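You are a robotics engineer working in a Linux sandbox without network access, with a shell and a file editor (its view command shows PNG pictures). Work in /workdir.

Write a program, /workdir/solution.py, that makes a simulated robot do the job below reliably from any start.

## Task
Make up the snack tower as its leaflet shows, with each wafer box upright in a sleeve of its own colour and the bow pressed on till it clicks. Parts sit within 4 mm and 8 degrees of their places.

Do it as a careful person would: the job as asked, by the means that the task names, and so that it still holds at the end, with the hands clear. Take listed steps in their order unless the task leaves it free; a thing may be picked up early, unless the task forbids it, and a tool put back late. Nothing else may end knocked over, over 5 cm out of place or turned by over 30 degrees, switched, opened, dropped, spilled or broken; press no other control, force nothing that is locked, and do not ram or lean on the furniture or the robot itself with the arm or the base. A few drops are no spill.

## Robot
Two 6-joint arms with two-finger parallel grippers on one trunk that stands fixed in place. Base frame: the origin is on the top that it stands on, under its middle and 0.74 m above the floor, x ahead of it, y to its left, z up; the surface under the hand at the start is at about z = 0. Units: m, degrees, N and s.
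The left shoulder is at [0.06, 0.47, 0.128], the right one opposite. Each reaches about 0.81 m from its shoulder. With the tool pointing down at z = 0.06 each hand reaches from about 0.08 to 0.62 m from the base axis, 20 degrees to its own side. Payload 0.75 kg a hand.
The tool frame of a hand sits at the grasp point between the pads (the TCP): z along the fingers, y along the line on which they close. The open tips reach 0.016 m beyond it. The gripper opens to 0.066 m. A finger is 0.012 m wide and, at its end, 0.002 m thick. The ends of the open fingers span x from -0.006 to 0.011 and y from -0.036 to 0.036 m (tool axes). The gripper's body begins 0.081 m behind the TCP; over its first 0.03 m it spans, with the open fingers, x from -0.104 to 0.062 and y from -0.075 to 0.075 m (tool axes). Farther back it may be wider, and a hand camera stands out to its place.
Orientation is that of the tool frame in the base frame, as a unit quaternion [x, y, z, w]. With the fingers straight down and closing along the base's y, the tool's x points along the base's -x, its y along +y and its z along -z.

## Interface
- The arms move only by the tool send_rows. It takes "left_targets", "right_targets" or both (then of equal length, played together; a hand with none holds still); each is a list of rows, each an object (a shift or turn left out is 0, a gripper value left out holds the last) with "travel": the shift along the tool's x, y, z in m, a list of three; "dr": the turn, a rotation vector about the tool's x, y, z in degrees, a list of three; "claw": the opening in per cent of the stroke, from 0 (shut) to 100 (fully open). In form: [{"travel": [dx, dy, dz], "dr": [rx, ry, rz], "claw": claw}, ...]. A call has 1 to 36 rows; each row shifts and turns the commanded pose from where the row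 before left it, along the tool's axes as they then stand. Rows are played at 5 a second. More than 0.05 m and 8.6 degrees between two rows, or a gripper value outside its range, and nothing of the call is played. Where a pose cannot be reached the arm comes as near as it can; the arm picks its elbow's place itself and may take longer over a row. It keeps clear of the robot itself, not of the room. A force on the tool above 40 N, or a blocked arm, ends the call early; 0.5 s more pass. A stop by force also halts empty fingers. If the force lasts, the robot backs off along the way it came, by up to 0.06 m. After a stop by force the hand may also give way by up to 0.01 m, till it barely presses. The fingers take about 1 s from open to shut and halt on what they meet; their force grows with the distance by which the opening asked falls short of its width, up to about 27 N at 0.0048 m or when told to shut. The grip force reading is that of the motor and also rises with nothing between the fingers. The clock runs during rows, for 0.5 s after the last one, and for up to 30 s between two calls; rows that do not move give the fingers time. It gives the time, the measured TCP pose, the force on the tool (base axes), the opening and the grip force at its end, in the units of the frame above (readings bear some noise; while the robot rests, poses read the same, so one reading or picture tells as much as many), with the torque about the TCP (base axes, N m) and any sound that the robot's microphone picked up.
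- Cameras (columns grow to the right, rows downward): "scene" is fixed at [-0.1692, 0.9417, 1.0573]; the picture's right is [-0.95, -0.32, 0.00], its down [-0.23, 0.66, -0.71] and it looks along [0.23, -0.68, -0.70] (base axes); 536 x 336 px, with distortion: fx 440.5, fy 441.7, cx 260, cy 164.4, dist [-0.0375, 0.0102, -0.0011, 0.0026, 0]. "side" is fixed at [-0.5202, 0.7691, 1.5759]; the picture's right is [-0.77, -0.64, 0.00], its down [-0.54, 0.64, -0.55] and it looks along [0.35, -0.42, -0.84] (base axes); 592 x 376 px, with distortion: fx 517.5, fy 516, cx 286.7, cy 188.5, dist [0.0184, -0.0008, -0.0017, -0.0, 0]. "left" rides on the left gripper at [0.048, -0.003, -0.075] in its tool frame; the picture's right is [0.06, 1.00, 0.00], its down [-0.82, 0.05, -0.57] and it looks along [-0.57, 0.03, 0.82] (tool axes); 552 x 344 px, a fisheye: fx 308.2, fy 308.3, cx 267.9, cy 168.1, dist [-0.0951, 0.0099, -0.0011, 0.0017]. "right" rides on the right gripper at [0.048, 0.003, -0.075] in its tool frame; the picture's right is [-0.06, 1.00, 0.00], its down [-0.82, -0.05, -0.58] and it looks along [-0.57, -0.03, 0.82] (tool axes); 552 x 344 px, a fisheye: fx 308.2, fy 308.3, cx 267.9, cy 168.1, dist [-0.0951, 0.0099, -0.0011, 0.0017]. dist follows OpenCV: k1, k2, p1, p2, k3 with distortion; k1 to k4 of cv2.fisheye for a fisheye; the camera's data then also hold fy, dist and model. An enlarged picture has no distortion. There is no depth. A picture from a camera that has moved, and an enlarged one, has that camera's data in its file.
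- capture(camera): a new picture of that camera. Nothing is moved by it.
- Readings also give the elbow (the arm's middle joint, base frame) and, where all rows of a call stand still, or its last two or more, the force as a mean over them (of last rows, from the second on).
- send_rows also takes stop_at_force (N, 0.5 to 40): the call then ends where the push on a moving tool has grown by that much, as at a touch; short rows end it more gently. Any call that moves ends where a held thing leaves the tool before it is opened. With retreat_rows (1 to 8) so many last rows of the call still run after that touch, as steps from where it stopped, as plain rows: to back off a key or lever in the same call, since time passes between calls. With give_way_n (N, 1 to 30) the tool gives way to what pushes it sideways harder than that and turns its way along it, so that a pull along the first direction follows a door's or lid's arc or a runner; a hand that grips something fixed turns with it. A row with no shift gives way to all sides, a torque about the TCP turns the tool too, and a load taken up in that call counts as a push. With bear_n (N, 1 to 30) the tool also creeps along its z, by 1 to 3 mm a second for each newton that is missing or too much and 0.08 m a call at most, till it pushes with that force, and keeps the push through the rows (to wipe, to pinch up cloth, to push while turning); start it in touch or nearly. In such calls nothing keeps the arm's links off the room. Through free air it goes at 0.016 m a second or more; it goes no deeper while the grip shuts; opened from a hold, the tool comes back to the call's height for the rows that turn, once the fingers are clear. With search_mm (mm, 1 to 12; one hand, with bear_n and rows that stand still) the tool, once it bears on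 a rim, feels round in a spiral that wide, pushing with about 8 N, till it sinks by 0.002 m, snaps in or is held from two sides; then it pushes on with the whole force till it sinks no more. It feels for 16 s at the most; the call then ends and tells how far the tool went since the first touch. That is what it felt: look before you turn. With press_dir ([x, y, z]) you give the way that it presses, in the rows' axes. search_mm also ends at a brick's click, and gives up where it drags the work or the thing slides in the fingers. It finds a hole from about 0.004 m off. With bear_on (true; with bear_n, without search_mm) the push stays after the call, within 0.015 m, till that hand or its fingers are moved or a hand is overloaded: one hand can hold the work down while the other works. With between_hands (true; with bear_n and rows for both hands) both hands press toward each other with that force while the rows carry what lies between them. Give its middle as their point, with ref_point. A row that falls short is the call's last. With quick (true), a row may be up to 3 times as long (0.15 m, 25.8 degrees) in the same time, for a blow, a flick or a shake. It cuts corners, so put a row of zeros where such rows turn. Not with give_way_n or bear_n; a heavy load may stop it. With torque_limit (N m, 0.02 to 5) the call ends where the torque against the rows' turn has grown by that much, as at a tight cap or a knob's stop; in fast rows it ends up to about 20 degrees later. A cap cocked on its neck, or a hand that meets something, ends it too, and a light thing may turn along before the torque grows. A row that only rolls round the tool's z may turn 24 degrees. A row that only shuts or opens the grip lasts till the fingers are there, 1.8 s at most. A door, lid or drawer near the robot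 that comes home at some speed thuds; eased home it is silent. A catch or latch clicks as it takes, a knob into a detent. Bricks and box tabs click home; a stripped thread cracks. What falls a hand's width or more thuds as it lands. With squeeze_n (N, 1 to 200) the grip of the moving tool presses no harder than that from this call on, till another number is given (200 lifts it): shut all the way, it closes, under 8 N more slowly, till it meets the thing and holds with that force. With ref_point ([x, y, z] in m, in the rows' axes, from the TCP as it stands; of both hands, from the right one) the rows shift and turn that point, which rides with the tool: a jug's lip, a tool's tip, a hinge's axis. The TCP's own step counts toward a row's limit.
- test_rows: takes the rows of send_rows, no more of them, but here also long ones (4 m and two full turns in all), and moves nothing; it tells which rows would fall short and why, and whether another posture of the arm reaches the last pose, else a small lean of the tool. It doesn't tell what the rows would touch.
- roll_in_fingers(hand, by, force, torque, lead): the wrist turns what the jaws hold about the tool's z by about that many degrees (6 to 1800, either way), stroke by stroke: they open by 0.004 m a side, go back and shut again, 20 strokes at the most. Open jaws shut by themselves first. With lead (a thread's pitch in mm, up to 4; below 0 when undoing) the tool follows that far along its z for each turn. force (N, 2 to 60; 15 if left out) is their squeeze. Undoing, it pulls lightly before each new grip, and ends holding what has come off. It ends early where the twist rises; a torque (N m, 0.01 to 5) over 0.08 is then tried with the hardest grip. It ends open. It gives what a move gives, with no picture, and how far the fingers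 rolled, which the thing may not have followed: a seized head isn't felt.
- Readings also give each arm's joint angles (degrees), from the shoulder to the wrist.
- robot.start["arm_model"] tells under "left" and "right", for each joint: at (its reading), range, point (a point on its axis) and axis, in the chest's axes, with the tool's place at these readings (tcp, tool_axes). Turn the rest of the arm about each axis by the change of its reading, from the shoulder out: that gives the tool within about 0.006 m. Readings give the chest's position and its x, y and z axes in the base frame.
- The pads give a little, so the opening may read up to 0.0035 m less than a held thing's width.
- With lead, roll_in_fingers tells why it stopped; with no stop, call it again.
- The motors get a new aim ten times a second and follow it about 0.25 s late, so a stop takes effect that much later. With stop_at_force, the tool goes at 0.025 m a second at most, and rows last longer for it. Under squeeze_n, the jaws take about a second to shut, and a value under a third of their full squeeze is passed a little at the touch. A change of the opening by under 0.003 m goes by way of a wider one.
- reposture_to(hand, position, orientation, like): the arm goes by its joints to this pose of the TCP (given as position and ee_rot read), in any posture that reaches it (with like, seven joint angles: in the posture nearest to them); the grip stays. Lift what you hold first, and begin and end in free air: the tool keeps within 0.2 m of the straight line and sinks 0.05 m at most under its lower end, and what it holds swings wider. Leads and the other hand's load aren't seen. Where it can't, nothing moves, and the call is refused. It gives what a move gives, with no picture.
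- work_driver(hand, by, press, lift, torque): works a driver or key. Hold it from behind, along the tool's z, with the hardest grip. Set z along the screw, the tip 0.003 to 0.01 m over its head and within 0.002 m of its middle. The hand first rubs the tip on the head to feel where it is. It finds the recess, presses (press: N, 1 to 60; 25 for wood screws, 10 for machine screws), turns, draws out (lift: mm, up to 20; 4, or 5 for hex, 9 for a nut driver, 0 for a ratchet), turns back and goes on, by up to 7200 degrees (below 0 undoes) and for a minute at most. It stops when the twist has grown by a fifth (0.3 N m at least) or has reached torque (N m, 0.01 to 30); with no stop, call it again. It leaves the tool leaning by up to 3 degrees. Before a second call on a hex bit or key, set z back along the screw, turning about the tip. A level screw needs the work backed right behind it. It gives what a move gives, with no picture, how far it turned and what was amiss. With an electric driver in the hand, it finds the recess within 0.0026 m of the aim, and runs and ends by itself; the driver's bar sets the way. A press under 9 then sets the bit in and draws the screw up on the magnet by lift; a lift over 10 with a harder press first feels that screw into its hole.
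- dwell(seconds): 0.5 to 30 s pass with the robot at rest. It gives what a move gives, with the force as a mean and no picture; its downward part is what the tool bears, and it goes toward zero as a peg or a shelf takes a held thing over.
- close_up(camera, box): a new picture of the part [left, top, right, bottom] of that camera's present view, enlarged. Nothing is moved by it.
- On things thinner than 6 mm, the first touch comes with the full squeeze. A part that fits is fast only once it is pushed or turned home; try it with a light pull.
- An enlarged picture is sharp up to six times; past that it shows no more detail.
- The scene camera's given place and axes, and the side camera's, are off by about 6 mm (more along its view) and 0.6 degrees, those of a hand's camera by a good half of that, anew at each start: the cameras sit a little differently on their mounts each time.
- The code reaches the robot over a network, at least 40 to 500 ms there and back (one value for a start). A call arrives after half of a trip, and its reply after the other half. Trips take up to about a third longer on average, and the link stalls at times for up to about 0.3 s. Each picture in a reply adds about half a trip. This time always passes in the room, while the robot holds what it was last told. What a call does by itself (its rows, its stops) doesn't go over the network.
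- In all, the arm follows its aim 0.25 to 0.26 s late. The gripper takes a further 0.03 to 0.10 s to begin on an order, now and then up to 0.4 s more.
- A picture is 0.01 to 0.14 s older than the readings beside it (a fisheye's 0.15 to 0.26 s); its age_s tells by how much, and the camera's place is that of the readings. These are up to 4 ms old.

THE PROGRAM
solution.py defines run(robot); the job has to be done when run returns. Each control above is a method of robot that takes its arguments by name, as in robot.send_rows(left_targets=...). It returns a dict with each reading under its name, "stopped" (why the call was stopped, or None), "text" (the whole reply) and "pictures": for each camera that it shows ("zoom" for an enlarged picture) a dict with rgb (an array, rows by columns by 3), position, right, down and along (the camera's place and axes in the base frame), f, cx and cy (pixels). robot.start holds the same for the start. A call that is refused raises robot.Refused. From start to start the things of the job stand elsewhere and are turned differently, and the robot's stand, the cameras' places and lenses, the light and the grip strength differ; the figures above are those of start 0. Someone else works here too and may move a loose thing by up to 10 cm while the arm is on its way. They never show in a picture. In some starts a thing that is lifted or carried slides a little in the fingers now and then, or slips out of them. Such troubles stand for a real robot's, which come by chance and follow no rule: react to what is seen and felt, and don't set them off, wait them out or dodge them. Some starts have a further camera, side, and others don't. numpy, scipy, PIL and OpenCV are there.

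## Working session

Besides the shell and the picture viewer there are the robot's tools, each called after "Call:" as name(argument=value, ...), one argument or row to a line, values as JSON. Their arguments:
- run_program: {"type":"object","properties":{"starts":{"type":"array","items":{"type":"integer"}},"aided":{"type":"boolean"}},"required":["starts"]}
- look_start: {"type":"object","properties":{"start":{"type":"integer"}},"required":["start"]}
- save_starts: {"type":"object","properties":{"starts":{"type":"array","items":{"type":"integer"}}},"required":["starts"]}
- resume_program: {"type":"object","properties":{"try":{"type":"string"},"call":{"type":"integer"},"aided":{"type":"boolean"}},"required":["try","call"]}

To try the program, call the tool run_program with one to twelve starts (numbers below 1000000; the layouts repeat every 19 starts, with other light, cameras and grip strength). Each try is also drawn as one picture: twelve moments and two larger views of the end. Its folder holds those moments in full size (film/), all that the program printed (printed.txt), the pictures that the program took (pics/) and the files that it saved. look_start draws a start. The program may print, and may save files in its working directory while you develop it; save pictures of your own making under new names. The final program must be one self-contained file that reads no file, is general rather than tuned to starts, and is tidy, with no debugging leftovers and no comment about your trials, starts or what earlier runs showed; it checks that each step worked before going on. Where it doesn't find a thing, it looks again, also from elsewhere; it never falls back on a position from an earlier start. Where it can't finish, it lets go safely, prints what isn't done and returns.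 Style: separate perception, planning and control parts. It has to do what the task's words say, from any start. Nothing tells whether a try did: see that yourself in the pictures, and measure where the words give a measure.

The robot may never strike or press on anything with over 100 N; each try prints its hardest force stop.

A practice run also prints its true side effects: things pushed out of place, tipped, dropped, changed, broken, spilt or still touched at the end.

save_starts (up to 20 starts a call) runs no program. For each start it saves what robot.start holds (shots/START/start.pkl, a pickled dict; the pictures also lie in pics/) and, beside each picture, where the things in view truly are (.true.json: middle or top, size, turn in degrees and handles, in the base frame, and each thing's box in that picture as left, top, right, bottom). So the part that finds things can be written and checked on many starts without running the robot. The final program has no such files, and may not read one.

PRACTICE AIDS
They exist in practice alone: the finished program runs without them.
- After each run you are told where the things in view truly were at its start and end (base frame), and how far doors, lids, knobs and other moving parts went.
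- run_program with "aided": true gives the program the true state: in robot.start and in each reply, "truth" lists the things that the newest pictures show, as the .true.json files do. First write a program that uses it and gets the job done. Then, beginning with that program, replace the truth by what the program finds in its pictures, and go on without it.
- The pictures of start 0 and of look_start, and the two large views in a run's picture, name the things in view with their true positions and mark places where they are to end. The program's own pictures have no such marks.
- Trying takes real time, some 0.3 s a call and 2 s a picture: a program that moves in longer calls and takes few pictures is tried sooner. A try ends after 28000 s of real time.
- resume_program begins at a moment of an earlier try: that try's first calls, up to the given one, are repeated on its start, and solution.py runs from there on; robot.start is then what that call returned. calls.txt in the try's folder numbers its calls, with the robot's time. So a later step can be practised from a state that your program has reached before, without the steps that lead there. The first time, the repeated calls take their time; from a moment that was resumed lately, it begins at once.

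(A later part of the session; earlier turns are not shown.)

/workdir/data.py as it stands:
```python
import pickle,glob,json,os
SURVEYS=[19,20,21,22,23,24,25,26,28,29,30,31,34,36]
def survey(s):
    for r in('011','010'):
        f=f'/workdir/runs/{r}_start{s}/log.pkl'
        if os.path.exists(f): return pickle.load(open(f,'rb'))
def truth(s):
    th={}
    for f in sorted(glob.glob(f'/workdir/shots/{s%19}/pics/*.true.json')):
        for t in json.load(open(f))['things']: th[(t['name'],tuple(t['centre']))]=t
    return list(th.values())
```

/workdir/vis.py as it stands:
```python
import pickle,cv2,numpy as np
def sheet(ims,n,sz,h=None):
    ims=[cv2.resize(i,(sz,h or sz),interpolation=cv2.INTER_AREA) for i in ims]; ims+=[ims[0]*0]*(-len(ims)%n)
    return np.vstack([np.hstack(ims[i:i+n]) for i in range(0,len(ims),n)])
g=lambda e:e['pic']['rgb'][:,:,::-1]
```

```bash
cd /workdir; cat src/g_planning.py
```

```text
# ======================================================================
# Planning: clearances, routes, viewpoints and grasps
# ======================================================================

PAD = np.array([0.004, 0.0, 0.006])
SIGHT_LINE = rot_y(-18 * DEG)
LONGEST_REACH = 0.59


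class Room:
    """The solids that an arm has to keep clear of, besides the table."""

    def __init__(self, solids):
        self.solids = solids + ROBOT_STAND
        self.low, self.high = np.array([(s.corners.min(0), s.corners.max(0)) for s in self.solids]).transpose(1, 0, 2)

    def gap(self, points, margins, enough=0.03):
        """The least room that the points have beyond their margins; more than `enough` is not told apart."""
        reach = (margins + enough)[:, None]
        least = min(enough, (points[:, 2] - margins).min())
        inside = np.all((points + reach > self.low[:, None]) & (points - reach < self.high[:, None]), axis=2)
        for index in np.flatnonzero(inside.any(1)):
            near = inside[index]
            least = min(least, (self.solids[index].distance(points[near]) - margins[near]).min())
        return least

    def clearance(self, side, q, opening, load=None):
        """The room round an arm at the joints q; load holds points of a held thing in the tool's axes."""
        elbow, wrist, R = arm_points(side, q)
        tool = pose(wrist + R[:, 2] * HAND, R)
        groups = [(apply(tool, finger_points(opening)), 0.001), (apply(tool, HAND_POINTS), 0.008),
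                  (np.linspace(wrist, (elbow + wrist) / 2, 5), 0.04)]
        if load is not None:
            groups.append((apply(tool, load), 0.001))
        gap = self.gap(*joined([(points, np.full(len(points), margin)) for points, margin in groups]))
        return min(gap, body_gap(side, tool))

    def in_sight(self, eye, points):
        """Which of the points nothing hides from the eye."""
        return cast(self.solids, eye, unit(points - eye))[0] > np.linalg.norm(points - eye, axis=1) - 0.002


def strain(q):
    """A cost for joint angles near their limits; infinite beyond them."""
    if not within_limits(q):
        return np.inf
    return float(np.sum(np.maximum(0, 1 - np.minimum(q - LOWEST, HIGHEST - q) / (25 * DEG)) ** 2))


def raised(side, T, height):
    """The pose lifted to at least this height, and drawn toward the shoulder as far as that needs."""
    T = shifted(T, UP * max(0, height - T[2, 3]))
    wrist = T[:3, 3] - T[:3, 2] * HAND - shoulder(side)
    reach = np.sqrt(max(0.01, LONGEST_REACH ** 2 - wrist[2] ** 2))
    return shifted(T, np.r_[wrist[:2] * min(0, reach / norm(wrist[:2]) - 1), 0])


def straight(side, A, B, length=0.02):
    """Joint angles along the straight line from one pose to another."""
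    step = step_between(A, B)
    count = int(np.ceil(max(norm(step[:3]) / length, norm(step[3:]) / (4 * DEG), 1)))
    return [joints_for(side, nudged(A, step * share)) for share in np.arange(1, count + 1) / count]


def joint_steps(side, a, b, length=0.04, turn=7 * DEG):
    """Even steps from joints a to joints b, each short enough for one row."""
    probes = [tool_pose(side, q) for q in np.linspace(a, b, 7)]
    steps = [step_between(A, B) for A, B in zip(probes, probes[1:])]
    count = max(np.abs(b - a).max() / (1.5 * turn), *(6 * max(norm(s[:3]) / length, norm(s[3:]) / turn) for s in steps))
    return list(np.linspace(a, b, int(count) + 2)[1:])


def route(side, q, goal, room, opening, load=None):
    """A short path to a tool pose that keeps its distance and crosses the table high up; None if there is none."""
    ends = np.array([q, joints_for(side, goal)])
    tools = [tool_pose(side, end) for end in ends]
    needs = [min(0.008, room.clearance(side, end, opening, load) - 0.002) for end in ends]

    def safe(joints):
        at = tool_pose(side, joints)[:2, 3]
        need = min(0.02, *(least + 0.2 * norm(at - T[:2, 3]) for least, T in zip(needs, tools)))
        return room.clearance(side, joints, opening, load) > need

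    random = np.random.default_rng(0)
    stops = [joints_for(side, raised(side, T, T[2, 3] + rise)) for T in tools for rise in np.arange(0.03, 0.26, 0.04)]
    stops += [end + random.normal([0, -0.25, 0, 0, 0, 0], 0.2) * size for end in ends for size in np.linspace(0.3, 1.3, 30)]
    nodes = np.array([*ends, *(stop for stop in stops if within_limits(stop) and safe(stop))])
    poses = np.array([tool_pose(side, node) for node in nodes])
    lowest = np.array([apply(T, finger_points(opening) if load is None else load)[:, 2].min() for T in poses])
    low = np.clip((0.13 - np.minimum.outer(lowest, lowest)) / 0.04, 0, 1)
    cost = (cdist(poses[:, :3, 3], poses[:, :3, 3]) + 0.1 * cdist(nodes, nodes) + 0.02
            + 5 * low * cdist(poses[:, :2, 3], poses[:, :2, 3]))
    checked = {}
    for _ in range(400):
        after, chain = dijkstra(cost, indices=1, return_predecessors=True)[1], [0]
        while chain[-1] > -1 and chain[-1] != 1:
            chain.append(after[chain[-1]])
        if chain[-1] < 0:
            break
        legs = list(zip(chain, chain[1:]))
        for a, b in legs:
            if (a, b) not in checked:
                checked[a, b] = all(map(safe, random.permutation(joint_steps(side, nodes[a], nodes[b], 0.015))))
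            if not checked[a, b]:
                cost[a, b] = cost[b, a] = np.inf
                break
        else:
            return [step for a, b in legs for step in joint_steps(side, nodes[a], nodes[b])]
    return None


def sighting_pose(mount, target, distance, elevation, azimuth, roll):
    """The tool pose at which the camera sees the target just above the fingertips, looking along azimuth."""
    R = pointing_down(azimuth, elevation - 90 * DEG) @ rot_z(roll)
    return pose(target - R[:, 2] * distance - R @ SIGHT_LINE.T @ mount[:3, 3], R @ SIGHT_LINE.T)


def viewpoint(camera, q, groups, room, distances, elevations, avoid):
    """A tool pose that aims the camera at the first group of points and shows all groups; or None.

    It looks from another side than the eyes in `avoid`.
    """
    side, target, points, options = camera.side, groups[0].mean(0), np.concatenate(groups), []
    cuts = np.cumsum([len(group) for group in groups])[:-1]
    for distance, elevation, azimuth in grid(distances, np.radians(elevations), np.arange(0, 360, 22.5) * DEG):
        toward = rot_z(azimuth) @ rot_y(elevation)[:, 0]
        poses = [sighting_pose(camera.mount, target, distance, elevation, azimuth, roll * DEG) for roll in range(0, 360, 45)]
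        poses = [(T, joints) for T in poses for joints in [joints_for(side, T)] if within_limits(joints)]
        in_sight = room.in_sight(target - toward * distance, points) if poses else None
        nearness = max([unit(target - eye) @ toward for eye in avoid], default=0)
        for T, joints in poses:
            shown = np.prod([part.mean() + 0.01 for part in np.split(in_sight & camera.shows(T, points), cuts)])
            effort = strain(joints) + 0.4 * np.abs(joints - q).max() + 0.5 * abs(joints[3])
            options.append((effort - 3 * np.log(shown) + 6 * max(0, nearness - 0.5) + 10 * distance, T, joints))
    for _, T, joints in sorted(options, key=lambda option: option[0]):
        if room.clearance(side, joints, STROKE) > 0.022:
            return T
    return None


def outlook(camera, q, points, need, room, random):
    """A tool pose from which the camera shows the points that need it most, and how well it shows each."""
    side, options = camera.side, []
    chance = need * (np.linalg.norm(points - shoulder(side), axis=1) < 0.65)
    for target in random.choice(points, 250, p=chance / chance.sum()):
        angles = random.uniform([50 * DEG, -np.pi, -np.pi], [85 * DEG, np.pi, np.pi])
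        T = sighting_pose(camera.mount, target, random.uniform(0.27, 0.38), *angles)
        joints = joints_for(side, T)
        if within_limits(joints):
            distance = np.linalg.norm(points - apply(T, camera.mount[:3, 3]), axis=1)
            shown = camera.shows(T, points) * np.minimum(1, 0.36 / distance) ** 3
            options.append((need @ shown / (3 + strain(joints) + 0.3 * np.abs(joints - q).max()), T, joints, shown))
    for _, T, joints, shown in sorted(options, key=lambda option: -option[0]):
        if room.clearance(side, joints, STROKE) > 0.02:
            return T, shown
    return None, np.zeros(len(points))


@dataclass(eq=False)
class Grip:
    """A way to hold a part: the tool's pose in the part's axes, and the width between the pads."""

    tool: np.ndarray
    width: float
    cost: float

    @property
    def opening(self):
        return min(STROKE, self.width + 0.016)

    @property
    def release(self):
        return self.width + 0.008


def grips(width, spin, heights, leans, cost=0.0, shyness=(0,)):
    """Grips across the part's axis; a shy one stays that far short, so that the fingertips clear the table."""
    found = []
    for height, lean, shy in grid(heights, np.radians(leans), shyness):
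        R = pointing_down(spin * DEG, lean)
        awkward = min(lean ** 2, 0.7 + 10 * abs(height))
        found.append(Grip(pose(UP * height - R @ (PAD + UP * shy), R), width, cost + awkward + 100 * shy))
    return found


@dataclass
class Grips:
    """The grips with which a part is fitted to the tower, stood up from lying, and laid elsewhere."""

    fitting: list
    standing: list
    laying: list


STEEP, SQUARE, SHY = (-65, -55, -45, 45, 55, 65), (-120, -90, -65, 65, 90, 120), (0, 0.003, 0.006)
ALONG = np.array([-1, -0.5, 0, 0.5, 1])
BOX_GRIPS = Grips(grips(0.016, 90, [0.0345], [-4, 4, 11]) + grips(0.044, 0, [0.0345], [-14, -7, 0, 8, 16], 0.3),
                  grips(0.016, 90, [0.03, 0.015], STEEP) + grips(0.044, 0, [0.03, 0.015], STEEP, 0, SHY),
                  grips(0.016, 90, 0.032 * ALONG, SQUARE) + grips(0.044, 0, 0.032 * ALONG, SQUARE, 0, SHY))
GRIPS = {
    GREEN_BOX: BOX_GRIPS,
    ORANGE_BOX: BOX_GRIPS,
    TUBE: Grips(grips(0.022, 0, [0.027], [-18, -9, 0, 9, 17], 0, (0, 0.004)),
                grips(0.022, 0, [0.022, 0.01], STEEP, 0, SHY), grips(0.022, 0, 0.024 * ALONG, SQUARE, 0, SHY)),
    TIER: Grips(grips(0.0278, 0, [0.048], [-27, -18, -9, 0, 9, 18, 27]), [], []),
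    BOW: Grips(grips(0.04, 0, [0.03], [-24, -16, -8, 0, 8, 16, 24]), grips(0.04, 0, [0.03], STEEP), grips(0.04, 0, [0.03], SQUARE)),
}


@dataclass
class Move:
    """One arm takes a thing, which it regards as standing at `start`, and puts it at `goal`."""

    side: str
    thing: Thing
    grip: Grip
    start: np.ndarray
    goal: np.ndarray
    cost: float


def turns(shape, T):
    """The poses in which the shape looks the same as at T, with its upper end kept."""
    if not shape.period and abs(T[2, 2]) < 0.9:
        T = T @ pose(R=rot_z(heading(T[2, :2])))
    return [T @ pose(R=rot_z(angle)) for angle in np.arange(0, 2 * np.pi - 1e-6, shape.period or 15 * DEG)]


def best_hold(side, grip, poses, room, opening, rises, least):
    """Of these poses of a part, the one at which the arm has it easiest in this grip; with the cost.

    The arm must also reach the pose raised by each of `rises`, and have `least` room at the first.
    """
    options = []
    for T in poses:
        tool = T @ grip.tool
        if abs(tool[2, 1]) < 0.4 and tool[2, 2] < -0.3:
            joints = [joints_for(side, shifted(tool, UP * rise)) for rise in rises]
            cost = max(map(strain, joints)) + 1.5 * (1 + tool[2, 2]) + 8 * tool[2, 1] ** 2 + 0.2 * abs(joints[0][3])
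            options.append((cost, T, joints[0]))
    best = np.inf, None
    for cost, T, joints in sorted(options, key=lambda option: option[0]):
        if cost >= best[0]:
            break
        gap = room.clearance(side, joints, opening)
        if gap > least and cost + 2 * np.exp(-gap / 0.005) < best[0]:
            best = cost + 2 * np.exp(-gap / 0.005), T
    return best


def pick_options(thing, choice, room, least):
    """All moves that get hold of the thing with one of the chosen grips; their goals are still open."""
    holds = [(side, grip, *best_hold(side, grip, turns(thing.shape, thing.pose), room, grip.opening, (0, 0.04), least))
             for side in SIDES for grip in choice]
    return sorted((Move(side, thing, grip, T, None, cost + grip.cost) for side, grip, cost, T in holds if T is not None),
                  key=lambda move: move.cost)


def completed(picks, goals, room, rises, least):
    """The cheapest way to end one of the picks at one of the goal poses, or None."""
    best, known = None, {}
    for pick in picks:
        if best and pick.cost >= best.cost:
            break
        key = pick.side, pick.grip
        if key not in known:
            poses = [T for goal in goals for T in turns(pick.thing.shape, goal)]
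            known[key] = best_hold(pick.side, pick.grip, poses, room, pick.grip.release, rises, least)
        cost, T = known[key]
        if T is not None and (best is None or pick.cost + cost < best.cost):
            best = replace(pick, goal=T, cost=pick.cost + cost)
    return best


def plan_fitting(loose, seats, rises, things, least):
    """The best move that takes one of the loose things straight to one of the seats, or None."""
    room = Room(solids_of(things))
    picks = [move for thing in loose for move in pick_options(thing, GRIPS[thing.shape].fitting, room, least)]
    return completed(sorted(picks, key=lambda move: move.cost), seats, room, rises, least)


def good_spots(thing, room, ground, radius, sides, reach):
    """Some roomy spots near the thing that lie within `reach` of one of the shoulders; the best first."""
    spots = ground[ground[:, 3] > radius, :3]
    free = distance_from(room.solids, spots + UP * 0.06)
    far = np.min([np.linalg.norm(spots - shoulder(side), axis=1) for side in sides], axis=0)
    cost = np.linalg.norm(spots - thing.middle, axis=1) + 5 * np.maximum(0, far - reach) + 6 * np.maximum(0, 0.1 - free)
    chosen = []
    for index in np.argsort(cost):
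        apart = all(norm(spots[index] - other) > 0.05 for other in chosen)
        if len(chosen) < 8 and apart and free[index] > max(0.05, radius + 0.01):
            chosen.append(spots[index])
    return chosen


def plan_standing(thing, seats, rises, things, ground, least):
    """A move that stands the thing on a spot from which it can then be fitted, or failing that on any spot."""
    others = [other for other in things if other is not thing]
    room, shape, fallback = Room(solids_of(others)), thing.shape, None
    picks = pick_options(thing, GRIPS[shape].fitting + GRIPS[shape].standing, Room(solids_of(things)), least)
    onward = [side for side in SIDES
              if completed([Move(side, thing, grip, None, None, 0) for grip in GRIPS[shape].fitting], seats, room, rises, least)]
    if not picks or not onward:
        return None
    for spot in (good_spots(thing, room, ground, 0.03, onward, 0.5)
                 + good_spots(thing, room, ground, 0.03, [picks[0].side], 0.42)):
        goals = [shape.resting(rot_z(yaw), spot[:2], spot[2]) for yaw in np.arange(0, shape.period or 0.1, 22.5 * DEG)]
        move = completed(picks, goals, room, (0, 0.03), 0.008)
        if move:
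            stood = Thing(shape, move.goal)
            if plan_fitting([stood], seats, rises, others + [stood], least):
                return move
            fallback = fallback or move
    return fallback if thing.lying else None


def plan_laying(thing, things, ground, least):
    """A move that lays a lying thing where there is room to stand it up, its upper end away from the shoulder."""
    others = [other for other in things if other is not thing]
    room, shape = Room(solids_of(others)), thing.shape
    picks = pick_options(thing, GRIPS[shape].laying, Room(solids_of(things)), least)
    for spot in good_spots(thing, room, ground, 0.052, [picks[0].side], 0.42) if picks else []:
        away = heading(spot - shoulder(picks[0].side))
        goals = [shape.resting(rot_z(away - heading(R[:, 2]) + turn) @ R, spot[:2], spot[2])
                 for R in shape.rests[1:] for turn in np.radians([-90, -60, -30, 0, 30, 60, 90])]
        move = completed(picks, goals, room, (0.001, 0.03), 0)
        if move:
            laid = Thing(shape, move.goal)
            onward = pick_options(laid, GRIPS[shape].standing, Room(solids_of(others + [laid])), least)
            if onward and onward[0].cost < 3.5:
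                return move
    return None


def plan_setting_down(side, thing, grip, origin, things, ground):
    """A pose on the ground for a thing that is in the fingers: where it stood, or else nearby; or None."""
    room, shape = Room(solids_of(things)), thing.shape
    choices = [turns(shape, origin)]
    for R in shape.rests:
        radius = np.linalg.norm((shape.corners @ R.T)[:, :2], axis=1).max() + 0.003
        choices += [[T for yaw in np.arange(0, 360, 22.5) * DEG
                     for T in turns(shape, shape.resting(rot_z(yaw) @ R, spot[:2], spot[2]))]
                    for spot in good_spots(thing, room, ground, radius, [side], 0.42)]
    places = (best_hold(side, grip, poses, room, grip.release, (0.001, 0.03), -0.002)[1] for poses in choices)
    return next((place for place in places if place is not None), None)
```

```bash
cd /workdir; cat src/i_world.py exp/main.py dev.py
```

```text
# ======================================================================
# Perception: what is known of the tower and the table
# ======================================================================

HOVER = 0.006
LOW_THINGS = block(ANY, (1.0, 1.3), 0, 0.14, (0.3, 0))
FAR_THINGS = block(ANY, (0.4, 0.7), 0, 0.28, (0.7, 0))


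@dataclass(eq=False)
class Seat:
    """A part's place on its host; it is entered straight down over the depth."""

    shape: Shape
    host: Thing
    local: np.ndarray
    depth: float
    filled: bool = False

    @property
    def pose(self):
        return self.host.pose @ self.local

    @property
    def rises(self):
        return 0.002, self.depth + HOVER

    def miss(self, T):
        """How far a part at T is from sitting here: metres and radians."""
        local = inverse(self.pose) @ T
        turn = abs(wrapped(heading(local[:, 0]), self.shape.period)) if self.shape.period else 0.0
        return norm(local[:3, 3]), max(turn, np.arccos(min(1, local[2, 2])))


def seat_in(socket, shape, host):
    return Seat(shape, host, socket.frame @ pose(UP * (shape.top - socket.half[2])), 2 * socket.half[2])


class World:
    """The tower with its seats in the leaflet's order, the loose parts and the things around them."""

    def __init__(self):
        self.base, self.tier = Thing(BASE, np.eye(4)), Thing(TIER, np.eye(4))
        self.steps = [
            [seat_in(sleeve, GREEN_BOX if sleeve.colour == GREEN else ORANGE_BOX, self.base) for sleeve in SLEEVES],
            [Seat(TIER, self.base, pose(UP * POST_TOP), PEG.top - POST_TOP)],
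            [Seat(BOW, self.tier, pose(UP * KNOB_TOP), PIN_TOP - KNOB_TOP)],
            [seat_in(ring, TUBE, self.tier) for ring in RINGS],
        ]
        self.seats, self.tier_seat = sum(self.steps, []), self.steps[1][0]
        self.loose, self.board, self.leaflet, self.ground = [], None, None, None

    @property
    def open_seats(self):
        """The empty seats of the first step that is not finished."""
        return next(filter(None, ([seat for seat in step if not seat.filled] for step in self.steps)), [])

    @property
    def placed(self):
        return {seat: self.tier if seat is self.tier_seat else Thing(seat.shape, seat.pose)
                for seat in self.seats if seat.filled}

    @property
    def tower(self):
        return [self.base, Thing(PEG, self.base.pose), *self.placed.values()]

    @property
    def things(self):
        return [*self.tower, *filter(None, (self.board, self.leaflet)), *self.loose] if self.board else []

    @property
    def tower_top(self):
        return max(solid.corners[:, 2].max() for solid in solids_of(self.tower))

    @property
    def unsure(self):
        """The space that things may take up while it is not known where they are."""
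        tower = [cylinder(ANY, 0.3, 0, self.tower_top, self.base.pose[:2, 3])] if self.board else []
        return [LOW_THINGS] + tower + [FAR_THINGS] * (self.leaflet is None)

    def missing(self, shape):
        """How many parts of this shape are neither on the tower nor known to lie about."""
        return (sum(seat.shape is shape and not seat.filled for seat in self.seats)
                - sum(thing.shape is shape for thing in self.loose))

    def grounded(self, thing):
        """A standing thing, set level on the board or the table if it seems to be near that."""
        ground = BOARD_TOP * (PLANK.distance(apply(inverse(self.board.pose), thing.pose[:3, 3]) * [1, 1, 0]) < 0.001)
        T = thing.shape.resting(levelled(thing.pose)[:3, :3], thing.pose[:2, 3], ground)
        return replace(thing, pose=T) if thing.pose[2, 2] > 0.998 and abs(T[2, 3] - thing.pose[2, 3]) < 0.006 else thing

    def shift_tower(self, host, T):
        """Takes a new pose of the base or the tier, and moves the other one along."""
        change = T @ np.linalg.inv(host.pose)
        self.base.pose, self.tier.pose = change @ self.base.pose, change @ self.tier.pose

    def sight_host(self, host, view, hidden_by=()):
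        """The pose of the base or the tier as this view shows it, or None."""
        others = solids_of(thing for thing in self.tower if thing is not host) + list(hidden_by)
        fit = fit_edges(shape_edges(host.shape, others), host.pose, [view], doubt(0.004, 2, 0.002, 0.5),
                        (12, 8, 5, 3, 2), levelled(host.pose))
        return fit.pose if fit.quality > 0.36 and fit.samples > 60 else None

    def follow_host(self, host, view, hidden_by):
        """Moves the tower to where this view shows it."""
        seen = self.sight_host(host, view, hidden_by)
        if seen is None:
            raise Trouble(f"the {host.shape.name} does not show where it was")
        self.shift_tower(host, seen)

    def find_tower(self, views):
        """Finds the tower as built so far, which may have been moved."""
        solids = [solid.moved(inverse(self.base.pose)) for thing in self.tower if thing.shape is not PEG
                  for solid in thing.solids]
        whole = Shape("tower", solids, [solid for solid in solids if solid.colour not in (GOLD, WOOD)])
        x, y, yaw = *self.base.pose[:2, 3], heading(self.base.pose[:, 0])
        views, near = nearest_views(views, self.base.middle), np.arange(-0.12, 0.121, 0.015)

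        def fit_from(T):
            return fit_edges(shape_edges(whole), T, views, doubt(0.005, 4, 0.0003, 0.1), (10, 6, 3, 2))

        fit = fit_from(pose([x, y, BOARD_TOP], rot_z(yaw)))
        if fit.quality < 0.42:
            poses = level_poses(x + near, y + near, BOARD_TOP, yaw + np.radians([-40, -20, 0, 20, 40]))
            start = climb(whole, best_of(whole, poses, views[:4]), views, doubt(0.008, 8, 0, 0))[0]
            fit = max(fit, fit_from(start), key=lambda fit: fit.quality)
        if fit.quality < 0.3:
            raise Trouble("the tower does not show")
        self.shift_tower(self.base, fit.pose)

    def take_stock(self, views):
        """Brings all that is known up to date with views of the whole table."""
        self.find_tower(views)
        for seat, thing in self.placed.items():
            others = [other for other in self.tower if norm(other.pose - thing.pose) > 1e-9]
            seat.filled = open_match(thing, nearest_views(views, thing.middle), others) > -0.4
        for view in views:
            view.explain(solids_of(self.tower))
        self.board, leaflet = Thing(BOARD, find_board(views, self.base).pose), find_leaflet(views)
        self.leaflet = Thing(LEAFLET, leaflet.pose) if leaflet.quality > 0.35 else self.leaflet
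        kept = [confirm(thing, nearest_views(views, thing.middle), self.things, 0.0007) for thing in self.loose]
        self.loose = [self.grounded(thing) for thing in kept if thing]
        for view in views:
            view.explain(solids_of(self.loose))
        for seat in self.open_seats:
            showing = nearest_views(views, seat.pose[:3, 3])
            thing = self.missing(seat.shape) and confirm(Thing(seat.shape, seat.pose), showing, self.things, 0.005)
            if thing:
                if seat.shape is BOW or not self.accept(seat, thing.pose):
                    self.loose.append(thing)
                for view in views:
                    view.explain(thing.solids)
        for shape in GRIPS:
            self.loose += map(self.grounded, find_parts(shape, self.missing(shape), views, self.things))
        self.ground = level_ground(views, self.board, [thing for thing in self.loose if not thing.lying])

    def accept(self, seat, T):
        """Counts a seat as filled if a part at T sits in it."""
        distance, angle = seat.miss(T)
        seat.filled = distance < 0.005 and angle < 8 * DEG
        if seat.filled and seat is self.tier_seat:
            self.tier.pose = T
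        return seat.filled

    def leads(self, views):
        """Places where the colour of a missing part shows."""
        places = [seed for shape in GRIPS if self.missing(shape) for seed in seeds(shape.colour, views)[:4]]
        return np.reshape(places, (-1, 3))

import pickle, time, traceback, io, os, builtins
MM=np.r_[[1e3]*3,[1/DEG]*3]
SHAPES={s.name:s for s in(BASE,PEG,TIER,BOW,TUBE,GREEN_BOX,ORANGE_BOX,BOARD,LEAFLET)}
class Recorder:
    def __init__(self, robot):
        self.robot=robot; self.start=robot.start; self.Refused=robot.Refused; self.calls=[]; self.f=open('log.txt','w',buffering=1); self.truth=robot.start.get('truth'); self.n0=0; self.store=open('calls.pkl','wb'); pickle.dump(self.start,self.store); self.t=0
    def note(self,*a): builtins.print('#%d t%.0f c%.0f'%(self.n0,self.t,time.process_time()),*a,file=self.f)
    def __getattr__(self,name):
        def call(**k):
            try: r=getattr(self.robot,name)(**k)
            except self.robot.Refused as e: self.note('REFUSED',name,e); raise
            self.n0+=1; pickle.dump((self.n0,name,k,r),self.store); self.store.flush(); self.t=r.get('time_s',self.t)
            if r.get('truth'): self.truth=r['truth']
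            if r.get('stopped'): self.note('STOP',name,r['stopped'])
            for line in r.get('text','').split('\n'):
                if line.startswith('heard'): self.note('SOUND',line[:200])
            return r
        return call
def dump_state(job,name):
    class P(pickle.Pickler):
        def persistent_id(s,o):
            if isinstance(o,Shape) and SHAPES.get(o.name) is o: return ('shape',o.name)
            if isinstance(o,Recorder): return ('robot',)
            if isinstance(o,View): return ('view',{k:(v if k not in('lab','shares','evidence','glare') else None) for k,v in vars(o).items() if k!='picture'},{k:v for k,v in o.picture.items() if k!='rgb'})
            if isinstance(o,type) and globals().get(o.__name__) is o and o.__name__ in('Job','World','Thing','Seat','Arm','HandEye','Load'): return ('class',o.__name__)
    P(open(name,'wb')).dump(job)
def load_state(name,R):
    class U(pickle.Unpickler):
        def persistent_load(s,p):
            if p[0]=='view': v=View.__new__(View); vars(v).update(p[1]); v.picture=p[2]; return v
            return SHAPES[p[1]] if p[0]=='shape' else R if p[0]=='robot' else globals()[p[1]]
    job=U(open(name,'rb')).load()
    for a in job.arms.values(): vars(a).setdefault('sounds',set())
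    return job
def f1(v): return '['+' '.join('%.1f'%x for x in v)+']'
def instrument(R):
    G=globals(); G['print']=lambda *a:R.note('PRINT',*a)
    def wrap(owner,name,after,before=None):
        f=owner[name] if owner is G else getattr(owner,name)
        def g(*a,**k):
            if before: before(*a,**k)
            r=f(*a,**k)
            msg=after(r,*a,**k) if after else None
            if msg: R.note(name,msg)
            return r
        owner.__setitem__(name,g) if owner is G else setattr(owner,name,g)
    def nearest(p):
        if not R.truth: return ''
        t=min(R.truth,key=lambda t:norm(t['centre']-p)); return 'TRUE %s %s y%s t%s'%(t['name'],f1(np.array(t['centre'])*1e3),t.get('yaw'),t.get('tilt'))
    desc=lambda t:'%s%s%s'%(t.shape.name[:2],f1(t.middle*1e3),'L' if t.lying else '')
    wrap(World,'take_stock',lambda r,w,v:'base %s %.1f; '%(f1(w.base.pose[:3,3]*1e3),heading(w.base.pose[:,0])/DEG)+' '.join(map(desc,w.loose))+' missing %s filled %s'%([w.missing(s) for s in GRIPS],''.join('01'[int(s.filled)] for s in w.seats)))
    wrap(G,'calibrate',lambda r,h,s:[f1(x.offsets/DEG) for x in h.values()])
    wrap(G,'find_held',lambda r,s,slip,v,*a,**k:'q%.2f n%d %s from %s'%(r.quality,r.samples,f1(step_between(np.eye(4),r.pose)*MM),f1(step_between(np.eye(4),slip)*MM)))
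    wrap(G,'print_balance',lambda r,*a:'%.2f'%r)
    fe=G['fit_edges']; last=[None]
    def fe2(*a,**k): last[0]=fe(*a,**k); return last[0]
    G['fit_edges']=fe2; q=lambda:'q%.2f n%d'%(last[0].quality,last[0].samples)
    rf=G['refit']; fits=[]
    def rf2(*a,**k): fits.append(rf(*a,**k)); return fits[-1]
    G['refit']=rf2
    def conf(r,t,v,*a,**k):
        f=max(fits,key=lambda f:f.quality)
        return None if len(v)>4 and (r is not None or t.middle[2]>.06) else '%s %s q%.2f n%d %s'%(desc(t),r is not None,f.quality,f.samples,f1(step_between(t.pose,f.pose)*MM))
    wrap(G,'confirm',conf,lambda *a,**k:fits.clear())
    wrap(World,'sight_host',lambda r,w,h,*a:'%s %s'%(q(),f1(step_between(levelled(h.pose),last[0].pose)*MM)+' FAILED'*(r is None)))
    wrap(Arm,'settle',lambda r,a,goal,tip=(0,0,0),*x,**k:norm((apply(a.tool,tip)-apply(goal,tip))[:2])>.0021 and f1((apply(a.tool,tip)-apply(goal,tip))*1e3))
    st=[None]
    wrap(Arm,'lower',lambda r,a,goal,*x,**k:'left %.1f drift %s F%s'%(r*1e3,f1(step_between(st[0],a.tool)[:2]*1e3),f1(a.reply[a.side+'_ft_force'])),lambda a,*x,**k:st.__setitem__(0,a.tool))
    wrap(Arm,'set_fingers',lambda r,a,o,**k:o==0 and '%.1f -> %.1f F%.1f'%(o*1e3,a.opening*1e3,a.reply[a.side+'_grasp_force']))
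    wrap(Job,'check_seated',lambda r,j,a,s,g:'%s miss %s %s'%(q(),f1(step_between(s.pose,last[0].pose)[:3]*1e3),nearest(Thing(s.shape,s.pose).middle)))
    wrap(Job,'next_move',lambda r,j,s:'==== %s %s w%.0f lean%.0f cost%.1f -> %s %s'%(r[0].side,desc(r[0].thing),r[0].grip.width*1e3,np.arctan2(r[0].grip.tool[2,0],-r[0].grip.tool[2,2])/DEG,r[0].cost,f1(r[0].goal[:3,3]*1e3),'seat' if r[1] else 'ground'),lambda j,s:dump_state(j,'state_%d.pkl'%R.n0))
def run(robot):
    R=Recorder(robot); instrument(R)
    try:
        if RESUME:
            job=load_state('/workdir/runs/%s/state_%d.pkl'%RESUME,R); R.n0=RESUME[1]
        else:
            job=Job(R)
        if STEPS: job.world.steps=[job.world.steps[i] for i in STEPS]
        job.run(not RESUME); R.note('END',''.join('01'[int(s.filled)] for s in job.world.seats))
    except Exception: R.note(traceback.format_exc())
import glob,pickle,time,sys
for f in sorted(glob.glob('/workdir/src/[a-y]_*.py')): exec(compile(open(f).read(),f,'exec'))
from data import *
from vis import sheet
np.set_printoptions(linewidth=200,suppress=True,precision=2)
def rpose(r,h): return pose(r[h+'_position'],Rotation.from_quat(r[h+'_ee_rot']).as_matrix())
def draw(view,srcs,sc=1.5,im=None,col=(255,255,0)):
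    if im is None: im=cv2.resize(np.ascontiguousarray(view.picture['rgb'][:,:,::-1]),None,fx=sc,fy=sc,interpolation=cv2.INTER_CUBIC)
    for e,T in srcs:
        P,D,_=e(view,T)
        if not len(P): continue
        k=view.seen[view.index(view.project(P))]; P=P[k];D=D[k]
        for a,b in zip(view.project(P-D*9e-4),view.project(P+D*9e-4)): cv2.line(im,tuple((((a+.5)*sc-.5)*16).astype(int)),tuple((((b+.5)*sc-.5)*16).astype(int)),col,1,cv2.LINE_AA,4)
    return im
MM=np.r_[[1e3]*3,[1/DEG]*3]
import devlib
NOM={h:pose([.048,-.003*SIDES[h],-.074],rot_exp(np.radians(r))) for h,r in (('left',[-28.09,-26.41,83.65]),('right',[-26.85,-28.51,90.21]))}
def survey_shots(s):
    log,mv=survey(s); out={}
    for h in SIDES:
        qs=[m[3] for m in mv if m[0]==h][-8:-1]
        out[h]=[(e['pic'],joints_for(h,devlib.fk(h,q))) for e,q in zip([e for e in log if e['cam']==h],qs)]
    return out
def refine_dims(build,g,items,names,rounds=5,span=3,fixed=()):
    """items: [view,pose]; build(g)->Shape"""
    g=np.array(g,float)
    for it in range(rounds):
        S=build(g); n=len(g); A=np.diag([1e12 if k in fixed else 1/.003**2 for k in names]); b=np.zeros(n); Q=[]
        Sd=[build(g+1e-7*v) for v in np.eye(n)]
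        for item in items:
            v=item[0]; f=fit_edges(shape_edges(S),item[1],[v],doubt(.01,3),(span*2,span)); item[1]=T=f.pose; Q.append(f.quality)
            allp=lambda S:joined([s.edges(v.eye) for s in S.at(T)])[0]
            P0=allp(S); P,D,C=shape_edges(S)(v,T); idx=np.array([np.abs(P0-p).sum(1).argmin() for p in P]); sh=v.seen[v.index(v.project(P))]
            off,st,jac,_=trace_edges(v,P,D,C,T[:3,3],span); vt=st*np.exp(-.5*(off/(span/2))**2); k=vt.argmax(1); r=off[np.arange(len(k)),k]; w=vt.max(1)
            cols=[]
            for s in Sd:
                P1=allp(s); cols.append((((P1-P0)/1e-7)[idx][sh]*jac[:,:3]).sum(1) if len(P1)==len(P0) else 0*r)
            J=np.c_[np.array(cols).T,jac]; H=J.T@(J*w[:,None]); gg=J.T@(w*r); H[n:,n:]+=np.diag(1/doubt(.01,3)**2); K=H[:n,n:]@np.linalg.inv(H[n:,n:]); A+=H[:n,:n]-K@H[n:,:n]; b+=gg[:n]-K@gg[n:]
        g=g+np.linalg.solve(A,b); print(' '.join('%s %.2f'%(k,x*1e3) for k,x in zip(names,g)),'q %.3f'%np.mean(Q))
    return g
def survey_views(s):
    cal=pickle.load(open('/workdir/cal.pkl','rb')); hands={h:HandEye(h,NOM[h]) for h in SIDES}
    for h in SIDES: vars(hands[h]).update(cal[s][0][h])
    return [hands[h].view(Shot(p,q,.066)) for h,v in survey_shots(s).items() for p,q in v],cal[s][1]
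def mosaic(views,T,xs,ys):
    P=apply(T,grid(xs,ys,[0])); ims=[]
    for v in views:
        u=v.project(P).astype(np.float32); im=cv2.remap(v.picture['rgb'].astype(np.float32),u[:,0].reshape(len(xs),-1),u[:,1].reshape(len(xs),-1),cv2.INTER_LINEAR)
        im[~v.seen[v.index(u)].reshape(len(xs),-1)]=np.nan; ims.append(im)
    return np.nan_to_num(np.nanmedian(ims,0)).astype(np.uint8)[:,:,::-1].copy()
def calls(run):
    f=open(f'/workdir/runs/{run}/calls.pkl','rb'); out={0:('start',{},pickle.load(f))}
    while True:
        try: n,name,k,r=pickle.load(f); out[n]=(name,k,r)
        except Exception: return out
exec(open('/workdir/exp/main.py').read().split('def instrument')[0])
def state(run,n): return load_state(f'/workdir/runs/{run}/state_{n}.pkl',None)
def view_at(C,n,job):
    name,k,r=C[n]; arm=job.arms[k['camera']]; m=n
    while arm.side+'_position' not in C[m][2]: m-=1
    arm.take(C[m][2]); return arm.eye.view(Shot(r['pictures'][arm.side],arm.read,arm.opening))
def views_in(C,a,b,job): return [view_at(C,n,job) for n in range(a,b+1) if n in C and C[n][0]=='capture']
def show(ims,n=2,w=552,h=344): cv2.imwrite('/workdir/v/m.png',sheet(ims,n,w,h))
def last_state(run,n):
    return state(run,max(k for k in (int(f.split('_')[-1][:-4]) for f in glob.glob(f'/workdir/runs/{run}/state_*.pkl')) if k<=n))
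def pics(run,ns,n=3,w=552,h=344):
    C=calls(run); show([C[k][2]['pictures'][C[k][1]['camera']]['rgb'][:,:,::-1] for k in ns],n,w,h)
```

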